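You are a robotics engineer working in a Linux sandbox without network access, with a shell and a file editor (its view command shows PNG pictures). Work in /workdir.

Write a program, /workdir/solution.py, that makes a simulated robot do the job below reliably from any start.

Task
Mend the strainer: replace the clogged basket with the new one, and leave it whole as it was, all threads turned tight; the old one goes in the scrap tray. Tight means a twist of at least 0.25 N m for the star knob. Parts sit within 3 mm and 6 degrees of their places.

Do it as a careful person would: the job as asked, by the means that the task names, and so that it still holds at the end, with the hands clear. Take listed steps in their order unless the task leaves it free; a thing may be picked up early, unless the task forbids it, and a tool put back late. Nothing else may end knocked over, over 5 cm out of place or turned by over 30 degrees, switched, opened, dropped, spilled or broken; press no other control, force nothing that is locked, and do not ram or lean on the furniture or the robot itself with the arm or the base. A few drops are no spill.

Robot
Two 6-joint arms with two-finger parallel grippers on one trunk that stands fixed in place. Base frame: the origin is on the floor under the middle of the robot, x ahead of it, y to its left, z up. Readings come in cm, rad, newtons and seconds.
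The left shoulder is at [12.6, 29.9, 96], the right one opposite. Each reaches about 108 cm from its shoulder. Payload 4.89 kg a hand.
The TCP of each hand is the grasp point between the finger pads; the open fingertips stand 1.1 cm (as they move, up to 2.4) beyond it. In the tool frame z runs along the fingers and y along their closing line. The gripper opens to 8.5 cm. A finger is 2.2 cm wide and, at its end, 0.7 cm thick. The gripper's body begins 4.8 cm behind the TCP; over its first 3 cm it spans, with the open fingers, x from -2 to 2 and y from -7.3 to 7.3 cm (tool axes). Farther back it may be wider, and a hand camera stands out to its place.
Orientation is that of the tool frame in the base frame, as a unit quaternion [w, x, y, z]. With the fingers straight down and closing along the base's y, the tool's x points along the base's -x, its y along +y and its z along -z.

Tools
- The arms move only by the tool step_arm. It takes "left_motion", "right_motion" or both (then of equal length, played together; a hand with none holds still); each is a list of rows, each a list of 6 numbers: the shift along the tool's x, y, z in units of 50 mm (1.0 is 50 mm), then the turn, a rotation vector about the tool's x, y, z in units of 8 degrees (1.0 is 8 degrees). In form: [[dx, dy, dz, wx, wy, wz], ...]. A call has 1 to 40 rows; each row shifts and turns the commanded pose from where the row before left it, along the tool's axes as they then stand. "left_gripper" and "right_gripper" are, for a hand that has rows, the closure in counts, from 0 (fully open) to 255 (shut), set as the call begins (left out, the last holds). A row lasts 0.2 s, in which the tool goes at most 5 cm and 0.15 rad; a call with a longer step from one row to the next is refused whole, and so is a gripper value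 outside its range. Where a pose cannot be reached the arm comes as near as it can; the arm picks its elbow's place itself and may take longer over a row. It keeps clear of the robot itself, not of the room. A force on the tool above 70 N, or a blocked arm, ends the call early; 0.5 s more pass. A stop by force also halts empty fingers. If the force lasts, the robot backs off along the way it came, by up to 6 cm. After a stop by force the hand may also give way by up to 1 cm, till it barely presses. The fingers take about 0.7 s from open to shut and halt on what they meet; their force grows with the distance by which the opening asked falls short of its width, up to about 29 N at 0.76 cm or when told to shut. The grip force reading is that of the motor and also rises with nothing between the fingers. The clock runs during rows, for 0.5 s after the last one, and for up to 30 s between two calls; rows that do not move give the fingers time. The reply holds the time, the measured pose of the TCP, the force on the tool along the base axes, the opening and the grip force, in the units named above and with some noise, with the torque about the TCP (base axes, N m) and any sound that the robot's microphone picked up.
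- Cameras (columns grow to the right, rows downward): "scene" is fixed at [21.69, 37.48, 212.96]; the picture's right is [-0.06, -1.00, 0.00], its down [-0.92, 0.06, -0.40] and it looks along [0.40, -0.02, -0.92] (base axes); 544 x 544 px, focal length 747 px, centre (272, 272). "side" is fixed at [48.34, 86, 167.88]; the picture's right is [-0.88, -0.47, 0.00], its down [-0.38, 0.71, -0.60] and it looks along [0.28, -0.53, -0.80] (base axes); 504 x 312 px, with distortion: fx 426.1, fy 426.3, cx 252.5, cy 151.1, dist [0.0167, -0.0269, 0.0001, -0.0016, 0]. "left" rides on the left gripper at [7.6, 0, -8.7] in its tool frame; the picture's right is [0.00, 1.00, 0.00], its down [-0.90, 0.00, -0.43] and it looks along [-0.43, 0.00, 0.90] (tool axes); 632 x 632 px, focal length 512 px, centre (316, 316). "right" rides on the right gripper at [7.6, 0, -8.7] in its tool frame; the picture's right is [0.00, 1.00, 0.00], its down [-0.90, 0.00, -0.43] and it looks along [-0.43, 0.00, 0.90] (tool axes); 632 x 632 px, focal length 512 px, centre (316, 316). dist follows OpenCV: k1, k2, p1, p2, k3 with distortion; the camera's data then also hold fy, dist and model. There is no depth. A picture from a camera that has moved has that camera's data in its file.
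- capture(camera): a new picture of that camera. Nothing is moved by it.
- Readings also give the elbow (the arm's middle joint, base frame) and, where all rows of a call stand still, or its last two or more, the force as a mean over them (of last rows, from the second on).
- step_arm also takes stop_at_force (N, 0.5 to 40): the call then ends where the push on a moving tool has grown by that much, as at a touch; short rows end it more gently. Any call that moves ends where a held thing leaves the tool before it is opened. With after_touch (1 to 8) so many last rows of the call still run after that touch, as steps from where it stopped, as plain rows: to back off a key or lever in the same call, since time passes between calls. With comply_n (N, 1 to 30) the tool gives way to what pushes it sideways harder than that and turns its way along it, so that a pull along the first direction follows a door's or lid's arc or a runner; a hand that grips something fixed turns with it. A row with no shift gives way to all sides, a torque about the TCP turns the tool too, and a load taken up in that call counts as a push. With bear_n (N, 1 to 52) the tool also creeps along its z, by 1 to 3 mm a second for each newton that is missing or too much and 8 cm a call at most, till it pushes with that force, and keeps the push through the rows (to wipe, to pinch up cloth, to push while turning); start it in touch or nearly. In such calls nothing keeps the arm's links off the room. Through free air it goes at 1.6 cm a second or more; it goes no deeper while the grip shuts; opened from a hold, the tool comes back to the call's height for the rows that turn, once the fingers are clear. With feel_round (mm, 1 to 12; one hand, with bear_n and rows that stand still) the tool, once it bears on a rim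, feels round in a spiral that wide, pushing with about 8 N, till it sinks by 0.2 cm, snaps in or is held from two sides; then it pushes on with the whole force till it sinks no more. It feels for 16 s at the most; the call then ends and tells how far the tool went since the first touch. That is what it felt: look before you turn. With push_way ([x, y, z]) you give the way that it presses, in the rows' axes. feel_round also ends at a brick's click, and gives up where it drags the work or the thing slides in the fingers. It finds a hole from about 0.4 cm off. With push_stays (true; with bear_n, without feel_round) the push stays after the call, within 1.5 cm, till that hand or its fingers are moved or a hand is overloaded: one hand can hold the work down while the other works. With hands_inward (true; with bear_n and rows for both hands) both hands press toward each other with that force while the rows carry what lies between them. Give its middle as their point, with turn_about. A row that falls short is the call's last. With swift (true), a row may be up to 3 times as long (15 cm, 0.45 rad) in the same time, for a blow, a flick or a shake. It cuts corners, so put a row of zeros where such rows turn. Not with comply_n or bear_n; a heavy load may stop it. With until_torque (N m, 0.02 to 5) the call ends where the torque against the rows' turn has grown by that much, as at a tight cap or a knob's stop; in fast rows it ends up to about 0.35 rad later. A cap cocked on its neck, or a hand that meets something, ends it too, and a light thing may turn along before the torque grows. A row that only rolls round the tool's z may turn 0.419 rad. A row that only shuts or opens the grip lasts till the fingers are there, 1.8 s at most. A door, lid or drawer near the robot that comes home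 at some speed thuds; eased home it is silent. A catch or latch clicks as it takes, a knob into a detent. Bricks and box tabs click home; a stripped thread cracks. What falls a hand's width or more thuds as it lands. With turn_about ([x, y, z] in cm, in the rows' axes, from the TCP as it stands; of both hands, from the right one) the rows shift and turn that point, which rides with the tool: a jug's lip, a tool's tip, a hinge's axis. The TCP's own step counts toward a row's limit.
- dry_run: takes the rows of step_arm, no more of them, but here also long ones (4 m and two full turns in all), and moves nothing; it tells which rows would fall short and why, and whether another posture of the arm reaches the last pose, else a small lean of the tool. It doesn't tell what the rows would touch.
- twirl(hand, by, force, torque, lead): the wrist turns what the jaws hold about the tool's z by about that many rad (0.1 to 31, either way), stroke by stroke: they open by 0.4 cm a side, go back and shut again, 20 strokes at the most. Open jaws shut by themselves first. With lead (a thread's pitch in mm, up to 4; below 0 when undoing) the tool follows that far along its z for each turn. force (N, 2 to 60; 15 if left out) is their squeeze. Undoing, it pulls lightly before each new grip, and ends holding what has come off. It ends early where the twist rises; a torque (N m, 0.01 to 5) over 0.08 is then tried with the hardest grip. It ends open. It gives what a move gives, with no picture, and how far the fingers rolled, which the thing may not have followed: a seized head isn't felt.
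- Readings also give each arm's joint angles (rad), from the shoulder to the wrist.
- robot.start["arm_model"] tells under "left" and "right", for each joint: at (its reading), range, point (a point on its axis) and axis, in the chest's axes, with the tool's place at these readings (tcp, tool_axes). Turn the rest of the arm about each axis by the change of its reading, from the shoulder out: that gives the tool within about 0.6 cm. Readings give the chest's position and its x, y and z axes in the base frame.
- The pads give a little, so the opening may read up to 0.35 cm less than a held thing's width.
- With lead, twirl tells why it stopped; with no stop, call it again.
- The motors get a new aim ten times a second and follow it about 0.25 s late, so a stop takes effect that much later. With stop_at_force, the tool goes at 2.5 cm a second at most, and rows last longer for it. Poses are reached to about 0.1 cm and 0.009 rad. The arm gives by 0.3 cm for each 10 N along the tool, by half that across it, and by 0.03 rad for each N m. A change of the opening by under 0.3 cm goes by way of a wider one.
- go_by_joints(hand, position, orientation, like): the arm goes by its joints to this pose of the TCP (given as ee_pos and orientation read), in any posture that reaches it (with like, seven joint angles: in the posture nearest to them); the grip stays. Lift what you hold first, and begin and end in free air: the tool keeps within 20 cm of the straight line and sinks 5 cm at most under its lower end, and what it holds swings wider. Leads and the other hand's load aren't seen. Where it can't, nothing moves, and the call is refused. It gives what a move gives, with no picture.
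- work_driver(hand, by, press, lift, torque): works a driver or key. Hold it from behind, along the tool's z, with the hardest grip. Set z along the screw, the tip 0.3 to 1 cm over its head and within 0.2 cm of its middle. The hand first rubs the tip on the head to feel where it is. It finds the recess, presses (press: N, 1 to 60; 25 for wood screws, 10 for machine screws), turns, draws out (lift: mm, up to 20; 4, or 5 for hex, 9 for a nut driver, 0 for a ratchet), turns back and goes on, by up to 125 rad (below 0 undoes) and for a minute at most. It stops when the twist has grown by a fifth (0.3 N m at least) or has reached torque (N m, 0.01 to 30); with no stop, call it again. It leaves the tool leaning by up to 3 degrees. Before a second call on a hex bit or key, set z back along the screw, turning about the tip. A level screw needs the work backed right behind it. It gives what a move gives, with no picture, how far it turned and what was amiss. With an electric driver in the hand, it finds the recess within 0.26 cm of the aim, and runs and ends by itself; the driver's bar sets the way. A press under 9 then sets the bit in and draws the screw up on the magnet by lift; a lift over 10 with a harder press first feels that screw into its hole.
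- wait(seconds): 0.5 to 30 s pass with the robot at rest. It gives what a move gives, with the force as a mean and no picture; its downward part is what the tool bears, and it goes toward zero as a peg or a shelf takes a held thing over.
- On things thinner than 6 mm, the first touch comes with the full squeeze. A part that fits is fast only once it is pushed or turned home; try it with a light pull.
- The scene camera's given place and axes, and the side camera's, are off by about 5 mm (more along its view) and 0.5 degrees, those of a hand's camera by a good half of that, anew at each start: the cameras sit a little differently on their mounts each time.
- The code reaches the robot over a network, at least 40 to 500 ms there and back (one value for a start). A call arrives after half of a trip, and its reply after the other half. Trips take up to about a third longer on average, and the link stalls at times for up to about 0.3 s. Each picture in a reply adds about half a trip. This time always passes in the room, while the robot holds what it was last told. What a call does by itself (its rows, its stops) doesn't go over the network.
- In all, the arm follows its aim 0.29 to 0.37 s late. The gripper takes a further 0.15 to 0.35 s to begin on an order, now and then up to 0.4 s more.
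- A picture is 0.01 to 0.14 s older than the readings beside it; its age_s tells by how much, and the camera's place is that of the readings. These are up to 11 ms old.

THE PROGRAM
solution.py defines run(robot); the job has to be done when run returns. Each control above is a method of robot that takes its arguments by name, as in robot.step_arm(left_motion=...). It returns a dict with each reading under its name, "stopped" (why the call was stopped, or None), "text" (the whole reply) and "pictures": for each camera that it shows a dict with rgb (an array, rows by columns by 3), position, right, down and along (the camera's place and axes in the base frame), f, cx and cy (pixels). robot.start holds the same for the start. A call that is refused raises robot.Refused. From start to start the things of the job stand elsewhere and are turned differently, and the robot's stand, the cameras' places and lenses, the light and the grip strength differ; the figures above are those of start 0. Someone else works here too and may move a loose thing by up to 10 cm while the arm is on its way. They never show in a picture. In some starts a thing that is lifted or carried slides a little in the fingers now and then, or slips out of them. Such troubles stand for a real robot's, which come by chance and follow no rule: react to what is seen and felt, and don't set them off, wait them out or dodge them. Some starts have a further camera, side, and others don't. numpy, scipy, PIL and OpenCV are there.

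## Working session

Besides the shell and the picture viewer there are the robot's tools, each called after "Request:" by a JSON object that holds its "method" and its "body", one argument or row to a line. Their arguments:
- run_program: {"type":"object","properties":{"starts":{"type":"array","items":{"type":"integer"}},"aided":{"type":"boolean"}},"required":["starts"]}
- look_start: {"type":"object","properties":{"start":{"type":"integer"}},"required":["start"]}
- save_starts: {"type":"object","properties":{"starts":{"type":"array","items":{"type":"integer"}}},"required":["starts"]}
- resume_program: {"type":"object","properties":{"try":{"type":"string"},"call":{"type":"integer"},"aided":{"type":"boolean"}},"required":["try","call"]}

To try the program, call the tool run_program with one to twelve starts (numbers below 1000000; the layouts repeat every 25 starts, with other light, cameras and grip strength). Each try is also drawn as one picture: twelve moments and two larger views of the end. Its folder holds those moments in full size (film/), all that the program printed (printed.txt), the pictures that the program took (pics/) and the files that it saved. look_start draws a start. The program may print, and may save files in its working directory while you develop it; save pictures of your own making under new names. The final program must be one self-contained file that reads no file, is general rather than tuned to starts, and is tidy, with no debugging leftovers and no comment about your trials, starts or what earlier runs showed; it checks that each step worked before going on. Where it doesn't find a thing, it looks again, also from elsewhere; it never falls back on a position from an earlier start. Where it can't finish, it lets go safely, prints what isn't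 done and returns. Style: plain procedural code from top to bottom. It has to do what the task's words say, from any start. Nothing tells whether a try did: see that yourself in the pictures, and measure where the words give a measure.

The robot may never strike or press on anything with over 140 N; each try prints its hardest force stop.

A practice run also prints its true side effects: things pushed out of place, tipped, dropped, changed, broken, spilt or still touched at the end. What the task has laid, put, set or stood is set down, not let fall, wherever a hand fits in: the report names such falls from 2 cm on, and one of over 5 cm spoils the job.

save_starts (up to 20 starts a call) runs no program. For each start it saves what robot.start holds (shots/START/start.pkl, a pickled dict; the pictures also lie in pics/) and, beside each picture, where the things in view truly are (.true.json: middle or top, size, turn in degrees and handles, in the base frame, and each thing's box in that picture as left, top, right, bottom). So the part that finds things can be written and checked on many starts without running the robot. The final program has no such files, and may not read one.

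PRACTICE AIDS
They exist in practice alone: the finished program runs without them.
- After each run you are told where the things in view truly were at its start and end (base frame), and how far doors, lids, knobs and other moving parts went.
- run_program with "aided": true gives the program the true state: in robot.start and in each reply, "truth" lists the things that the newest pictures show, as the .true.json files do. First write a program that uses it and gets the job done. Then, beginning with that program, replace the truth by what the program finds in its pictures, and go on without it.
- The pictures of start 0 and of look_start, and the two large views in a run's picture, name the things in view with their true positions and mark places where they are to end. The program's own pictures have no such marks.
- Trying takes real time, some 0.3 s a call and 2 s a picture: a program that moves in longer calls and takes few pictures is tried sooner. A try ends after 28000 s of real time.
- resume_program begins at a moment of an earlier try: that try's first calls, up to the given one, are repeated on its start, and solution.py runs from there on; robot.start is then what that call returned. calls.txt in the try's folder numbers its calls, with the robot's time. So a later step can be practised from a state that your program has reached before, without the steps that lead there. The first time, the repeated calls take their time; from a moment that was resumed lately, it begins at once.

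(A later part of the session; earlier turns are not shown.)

View /tmp/v/a.png

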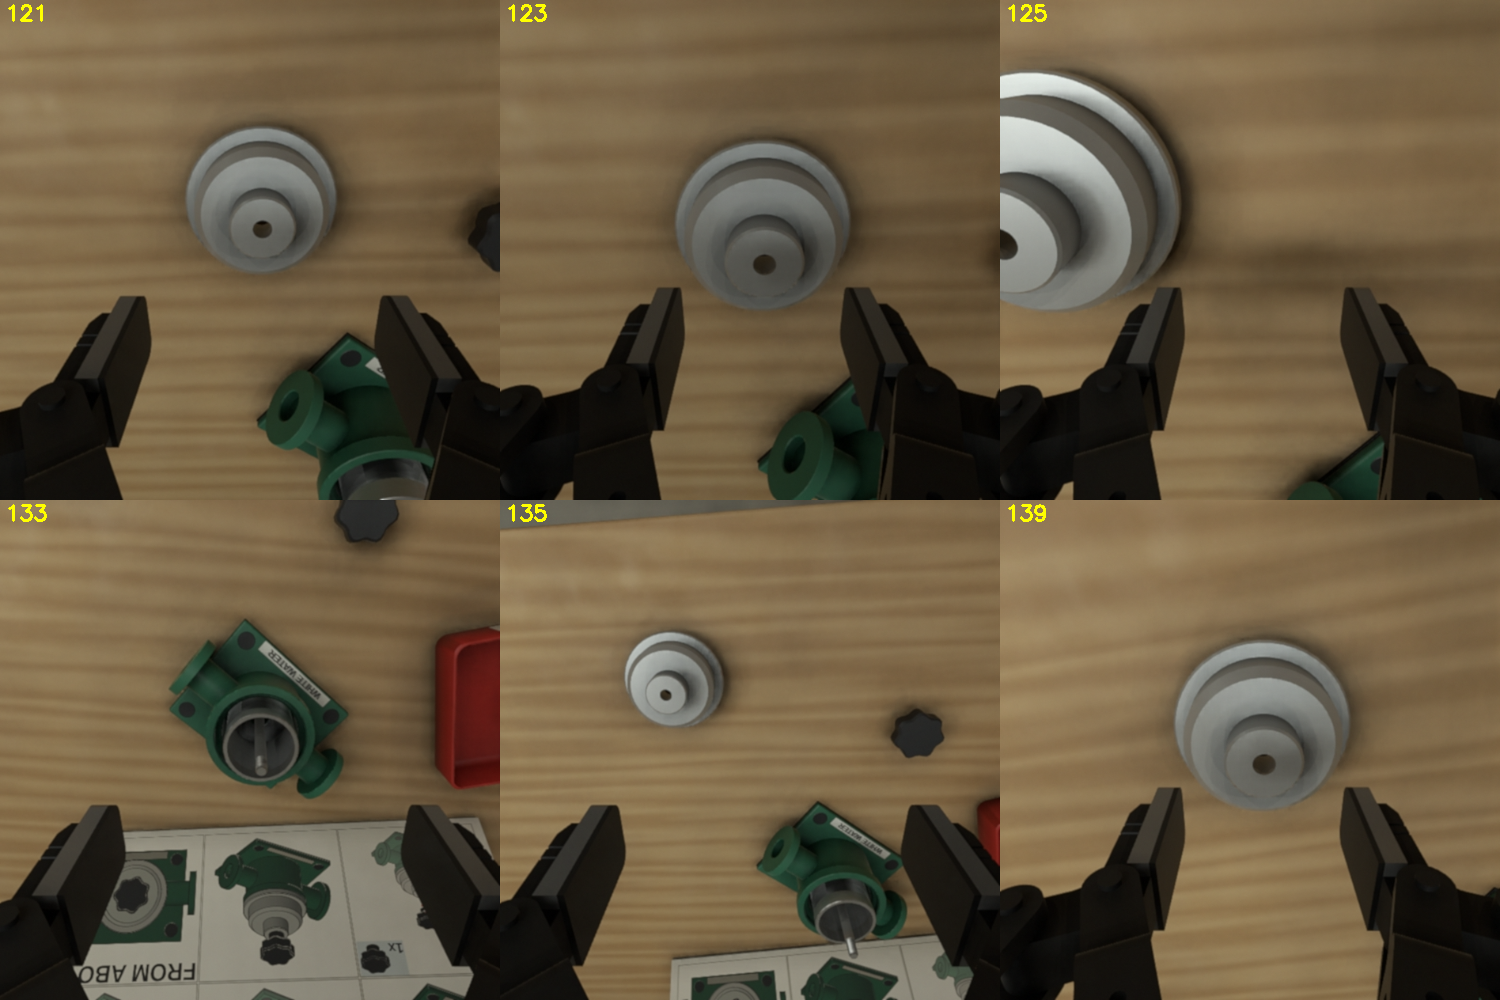

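Request:
{"method": "run_program", "body": {
  "starts": [8000,8001,8002,8004,8006,8009,8012,8015,8016,8018,8020,8024]
}}

```text
start 8000: the program ran to its end; ended at 662 s after 164 calls; force stops 0; side effects: none; picture: runs/032_start8000/film.png
truly, at the start (base frame, cm): strainer housing middle [75.2, 34.2, 79.8], turned -122.0 degrees; basket middle [74.8, 9.6, 77.4], turned -27.0 degrees; strainer lid middle [75.2, 34.2, 82.1], turned -122.0 degrees; star knob middle [75.2, 34.2, 86.0], turned -122.0 degrees; scrap top [84.8, 58.3, 74.4], turned -111.0 degrees
truly, at the end (base frame, cm): strainer housing middle [75.2, 34.2, 79.8], turned -122.0 degrees; basket middle [75.2, 34.2, 78.7], turned -7.0 degrees; strainer lid middle [75.2, 34.2, 82.1], turned -122.0 degrees; star knob middle [75.2, 34.2, 86.0], turned -163.0 degrees; clogged basket middle [84.9, 58.2, 77.8], turned -105.0 degrees; scrap top [84.8, 58.3, 74.4], turned -111.0 degrees
The strainer is mended, and the old basket is still in the tray.

start 8001: the program ran to its end; ended at 686 s after 165 calls; force stops 0; side effects: none; picture: runs/032_start8001/film.png
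truly, at the start (base frame, cm): strainer housing middle [80.2, 33.0, 79.8], turned -166.0 degrees; basket middle [80.1, 11.7, 77.4], turned -55.0 degrees; strainer lid middle [80.2, 33.0, 82.1], turned -166.0 degrees; star knob middle [80.2, 33.0, 86.0], turned -166.0 degrees; scrap top [80.4, 57.0, 74.4], turned -92.0 degrees; scrap tray middle [80.4, 57.0, 76.0], turned -92.0 degrees
truly, at the end (base frame, cm): strainer housing middle [80.2, 33.0, 79.8], turned -166.0 degrees; basket middle [80.3, 33.0, 78.7], turned -38.0 degrees; strainer lid middle [80.2, 32.9, 82.1], turned -167.0 degrees; star knob middle [80.2, 33.0, 86.0], turned 166.0 degrees; clogged basket middle [80.4, 56.8, 77.8], turned -148.0 degrees; scrap top [80.4, 57.0, 74.4], turned -92.0 degrees
The strainer is mended, and the old basket is still in the tray.

start 8002: the program ran to its end; ended at 767 s after 208 calls; force stops 0; side effects: none; picture: runs/032_start8002/film.png
truly, at the start (base frame, cm): strainer housing middle [84.5, 28.4, 79.8], turned -38.0 degrees; basket middle [90.9, -0.7, 77.4], turned -161.0 degrees; strainer lid middle [84.5, 28.4, 82.1], turned -38.0 degrees; star knob middle [84.5, 28.4, 86.0], turned -38.0 degrees; scrap top [87.5, 52.2, 74.4], turned -72.0 degrees
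truly, at the end (base frame, cm): strainer housing middle [84.5, 28.4, 79.8], turned -38.0 degrees; basket middle [84.5, 28.4, 78.7], turned -60.0 degrees; strainer lid middle [84.6, 28.4, 82.1], turned -31.0 degrees; star knob middle [84.5, 28.4, 86.0], turned -77.0 degrees; clogged basket middle [87.6, 52.2, 77.8], turned -15.0 degrees; scrap top [87.5, 52.2, 74.4], turned -72.0 degrees
The new basket: it slipped out of the fingers; trying again.
The strainer is mended, and the old basket is still in the tray.

start 8004: the program ran to its end; ended at 752 s after 163 calls; force stops 0; side effects: none; picture: runs/032_start8004/film.png
truly, at the start (base frame, cm): strainer housing middle [80.5, 21.0, 79.8], turned -125.0 degrees; basket middle [86.3, -7.0, 77.4], turned 164.0 degrees; strainer lid middle [80.5, 21.0, 82.1], turned -125.0 degrees; star knob middle [80.5, 21.0, 86.0], turned -125.0 degrees; scrap top [96.7, 50.1, 74.4], turned -59.0 degrees
truly, at the end (base frame, cm): strainer housing middle [80.5, 21.0, 79.8], turned -125.0 degrees; basket middle [80.5, 20.9, 78.7], turned -178.0 degrees; strainer lid middle [80.5, 21.0, 82.1], turned -125.0 degrees; star knob middle [80.5, 21.0, 86.0], turned -156.0 degrees; clogged basket middle [96.7, 50.2, 77.8], turned -106.0 degrees; scrap top [96.7, 50.1, 74.4], turned -59.0 degrees
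The strainer is mended, and the old basket is still in the tray.

start 8006: the program ran to its end; ended at 725 s after 165 calls; force stops 0; side effects: none; picture: runs/032_start8006/film.png
truly, at the start (base frame, cm): strainer housing middle [89.7, 31.7, 79.8], turned -39.0 degrees; basket middle [82.9, -3.9, 77.4], turned -130.0 degrees; strainer lid middle [89.7, 31.7, 82.1], turned -39.0 degrees; star knob middle [89.7, 31.7, 86.0], turned -39.0 degrees; scrap top [91.1, 52.5, 74.4], turned -78.0 degrees
truly, at the end (base frame, cm): strainer housing middle [89.7, 31.7, 79.8], turned -39.0 degrees; basket middle [89.9, 31.8, 78.7], turned -106.0 degrees; strainer lid middle [89.7, 31.8, 82.1], turned -39.0 degrees; star knob middle [89.7, 31.7, 86.0], turned -76.0 degrees; clogged basket middle [91.3, 52.5, 77.8], turned -24.0 degrees; scrap top [91.1, 52.5, 74.4], turned -78.0 degrees
The strainer is mended, and the old basket is still in the tray.

start 8009: the program ran to its end; ended at 687 s after 170 calls; force stops 0; side effects: none; picture: runs/032_start8009/film.png
truly, at the start (base frame, cm): strainer housing middle [80.1, -31.0, 79.8], turned -157.0 degrees; basket middle [63.4, -36.1, 77.4], turned -106.0 degrees; strainer lid middle [80.1, -31.0, 82.1], turned -157.0 degrees; star knob middle [80.1, -31.0, 86.0], turned -157.0 degrees; scrap top [94.3, -14.4, 74.4], turned -169.0 degrees
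truly, at the end (base frame, cm): strainer housing middle [80.1, -31.0, 79.8], turned -157.0 degrees; basket middle [80.1, -31.0, 78.7], turned -100.0 degrees; strainer lid middle [80.1, -31.0, 82.1], turned -155.0 degrees; star knob middle [80.1, -31.0, 86.0], turned 168.0 degrees; clogged basket middle [94.4, -14.3, 77.8], turned -145.0 degrees; scrap top [94.3, -14.4, 74.4], turned -169.0 degrees
The strainer is mended, and the old basket is still in the tray.

start 8012: the program ran to its end; ended at 800 s after 199 calls; force stops 0; side effects: none; picture: runs/032_start8012/film.png
truly, at the start (base frame, cm): strainer housing middle [84.8, -22.1, 79.8], turned -129.0 degrees; basket middle [69.1, -27.9, 77.4], turned 59.0 degrees; strainer lid middle [84.8, -22.1, 82.1], turned -129.0 degrees; star knob middle [84.8, -22.1, 86.0], turned -129.0 degrees; scrap top [98.3, -4.9, 74.4], turned -114.0 degrees
truly, at the end (base frame, cm): strainer housing middle [84.8, -22.1, 79.8], turned -129.0 degrees; basket middle [84.9, -21.9, 78.7], turned 64.0 degrees; strainer lid middle [84.8, -22.1, 82.1], turned -127.0 degrees; star knob middle [84.8, -22.1, 86.0], turned -168.0 degrees; clogged basket middle [98.1, -5.0, 77.8], turned -121.0 degrees; scrap top [98.3, -4.9, 74.4], turned -114.0 degrees
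The old basket: it slipped out of the fingers; trying again.
The lid: it slipped out of the fingers; trying again.
The strainer is mended, and the old basket is still in the tray.

start 8015: the program ran to its end; ended at 726 s after 168 calls; force stops 0; side effects: none; picture: runs/032_start8015/film.png
truly, at the start (base frame, cm): strainer housing middle [78.4, 25.2, 79.8], turned -79.0 degrees; basket middle [97.5, -1.9, 77.4], turned 4.0 degrees; strainer lid middle [78.4, 25.2, 82.1], turned -79.0 degrees; star knob middle [78.4, 25.2, 86.0], turned -79.0 degrees; scrap top [80.2, 50.4, 74.4], turned -81.0 degrees; scrap tray middle [80.2, 50.4, 76.0], turned -81.0 degrees
truly, at the end (base frame, cm): strainer housing middle [78.4, 25.2, 79.8], turned -79.0 degrees; basket middle [78.4, 25.2, 78.7], turned 34.0 degrees; strainer lid middle [78.4, 25.2, 82.1], turned -79.0 degrees; star knob middle [78.4, 25.2, 86.0], turned -110.0 degrees; clogged basket middle [80.3, 50.5, 77.8], turned -60.0 degrees; scrap top [80.2, 50.4, 74.4], turned -81.0 degrees
The new basket: it slipped out of the fingers; trying again.
The strainer is mended, and the old basket is still in the tray.

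start 8016: the program ran to its end; ended at 666 s after 158 calls; force stops 0; side effects: none; picture: runs/032_start8016/film.png
truly, at the start (base frame, cm): strainer housing middle [80.7, 25.3, 79.8], turned -147.0 degrees; basket middle [83.3, -9.6, 77.4], turned 111.0 degrees; strainer lid middle [80.7, 25.3, 82.1], turned -147.0 degrees; star knob middle [80.7, 25.3, 86.0], turned -147.0 degrees; scrap top [78.1, 47.3, 74.4], turned -78.0 degrees; scrap tray middle [78.1, 47.3, 76.0], turned -78.0 degrees
truly, at the end (base frame, cm): strainer housing middle [80.6, 25.3, 79.8], turned -147.0 degrees; basket middle [80.6, 25.4, 78.7], turned 134.0 degrees; strainer lid middle [80.7, 25.4, 82.1], turned -147.0 degrees; star knob middle [80.6, 25.3, 86.0], turned -172.0 degrees; clogged basket middle [78.2, 47.4, 77.8], turned -130.0 degrees; scrap top [78.1, 47.3, 74.4], turned -78.0 degrees
The strainer is mended, and the old basket is still in the tray.

start 8018: the program ran to its end; ended at 683 s after 148 calls; force stops 0; side effects: none; picture: runs/032_start8018/film.png
truly, at the start (base frame, cm): strainer housing middle [92.5, 29.1, 79.8], turned -117.0 degrees; basket middle [85.4, 7.6, 77.4], turned -28.0 degrees; strainer lid middle [92.5, 29.1, 82.1], turned -117.0 degrees; star knob middle [92.5, 29.1, 86.0], turned -117.0 degrees; scrap top [80.7, 52.0, 74.4], turned -95.0 degrees
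truly, at the end (base frame, cm): strainer housing middle [92.5, 29.1, 79.8], turned -117.0 degrees; basket middle [92.5, 29.0, 78.7], turned -13.0 degrees; strainer lid middle [92.5, 29.1, 82.1], turned -117.0 degrees; star knob middle [92.5, 29.1, 86.0], turned -146.0 degrees; clogged basket middle [80.9, 52.0, 77.8], turned -101.0 degrees; scrap top [80.7, 52.0, 74.4], turned -95.0 degrees
The strainer is mended, and the old basket is still in the tray.

start 8020: the program ran to its end; ended at 711 s after 165 calls; force stops 0; side effects: none; picture: runs/032_start8020/film.png
truly, at the start (base frame, cm): strainer housing middle [89.7, 23.8, 79.8], turned -139.0 degrees; basket middle [90.1, -3.8, 77.4], turned 27.0 degrees; strainer lid middle [89.7, 23.8, 82.1], turned -139.0 degrees; star knob middle [89.7, 23.8, 86.0], turned -139.0 degrees; scrap top [86.8, 54.5, 74.4], turned -62.0 degrees; scrap tray middle [86.8, 54.5, 76.0], turned -62.0 degrees
truly, at the end (base frame, cm): strainer housing middle [89.7, 23.8, 79.8], turned -139.0 degrees; basket middle [89.6, 23.8, 78.7], turned 44.0 degrees; strainer lid middle [89.7, 23.8, 82.1], turned -138.0 degrees; star knob middle [89.7, 23.8, 86.0], turned -170.0 degrees; clogged basket middle [86.8, 54.7, 77.8], turned -117.0 degrees; scrap top [86.8, 54.5, 74.4], turned -62.0 degrees
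The strainer is mended, and the old basket is still in the tray.

start 8024: the program ran to its end; ended at 776 s after 190 calls; force stops 0; side effects: none; picture: runs/032_start8024/film.png
truly, at the start (base frame, cm): strainer housing middle [85.8, 13.8, 79.8], turned -82.0 degrees; basket middle [95.9, -8.4, 77.4], turned -128.0 degrees; strainer lid middle [85.8, 13.8, 82.1], turned -82.0 degrees; star knob middle [85.8, 13.8, 86.0], turned -82.0 degrees; scrap top [75.7, 40.3, 74.4], turned -86.0 degrees; scrap tray middle [75.7, 40.3, 76.0], turned -86.0 degrees
truly, at the end (base frame, cm): strainer housing middle [85.7, 13.8, 79.8], turned -82.0 degrees; basket middle [85.7, 13.7, 78.7], turned -116.0 degrees; strainer lid middle [85.8, 13.8, 82.1], turned -82.0 degrees; star knob middle [85.7, 13.8, 86.0], turned -112.0 degrees; clogged basket middle [75.8, 40.4, 77.8], turned -62.0 degrees; scrap top [75.7, 40.3, 74.4], turned -86.0 degrees
The strainer is mended, and the old basket is still in the tray.
```

View /workdir/runs/032_start8012/film.png

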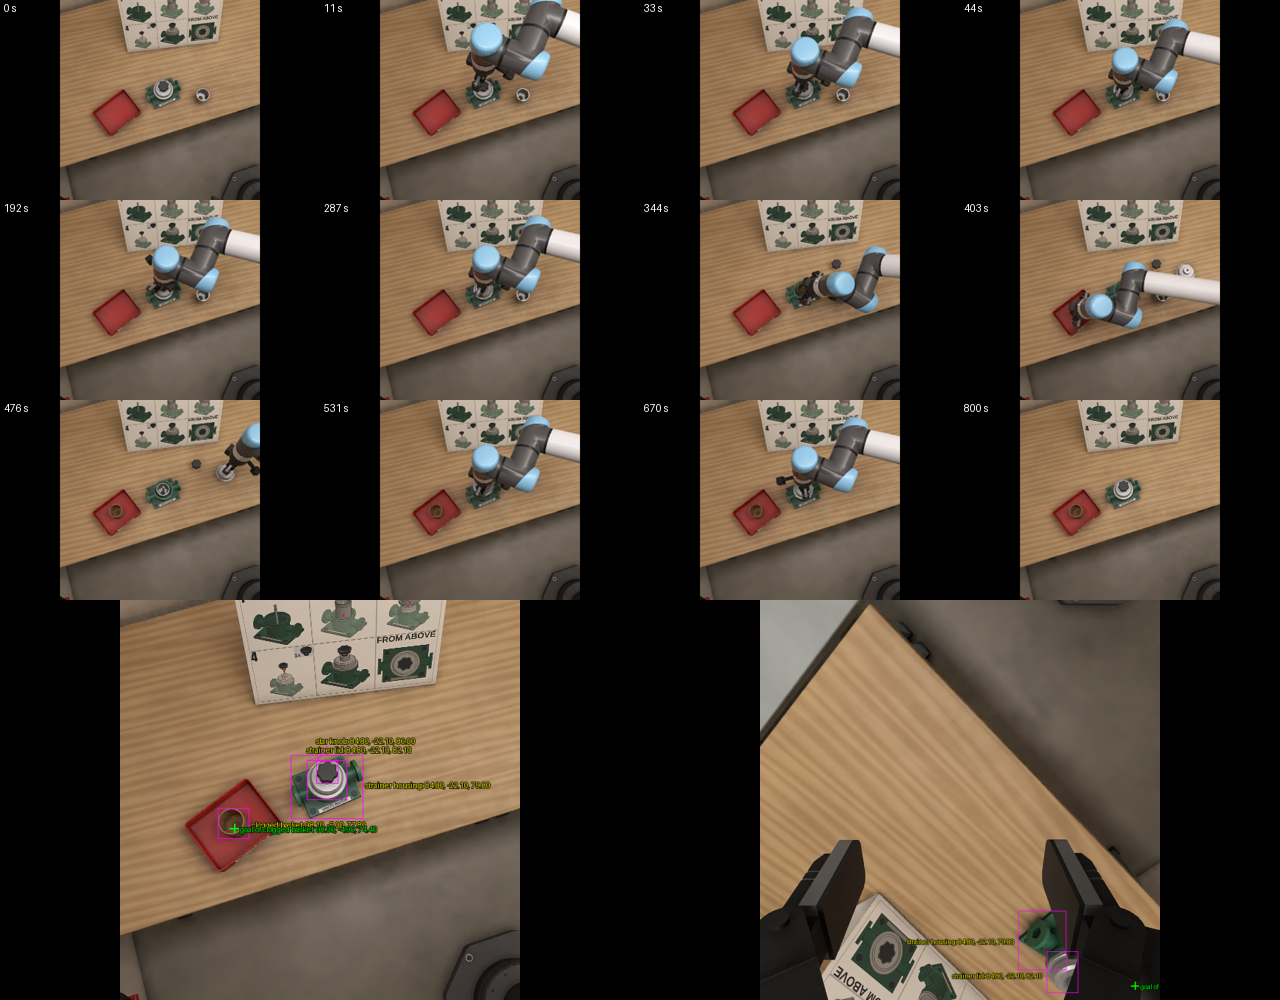

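```bash
cd /workdir; cmp solution.py runs/032_start8012/solution.py && cmp solution.py runs/031_start7003/solution.py && echo "final file is the one tried"; grep -h "trying again\|Stopped" runs/031_*/printed.txt runs/032_*/printed.txt | sort | uniq -c; grep -l "is mended" runs/031_*/printed.txt runs/032_*/printed.txt | wc -l
```

```text
final file is the one tried
      1 The lid: it slipped out of the fingers; trying again.
      1 The lid: the fingers didn't close on it; trying again.
      3 The new basket: it slipped out of the fingers; trying again.
      1 The old basket: it slipped out of the fingers; trying again.
24
```

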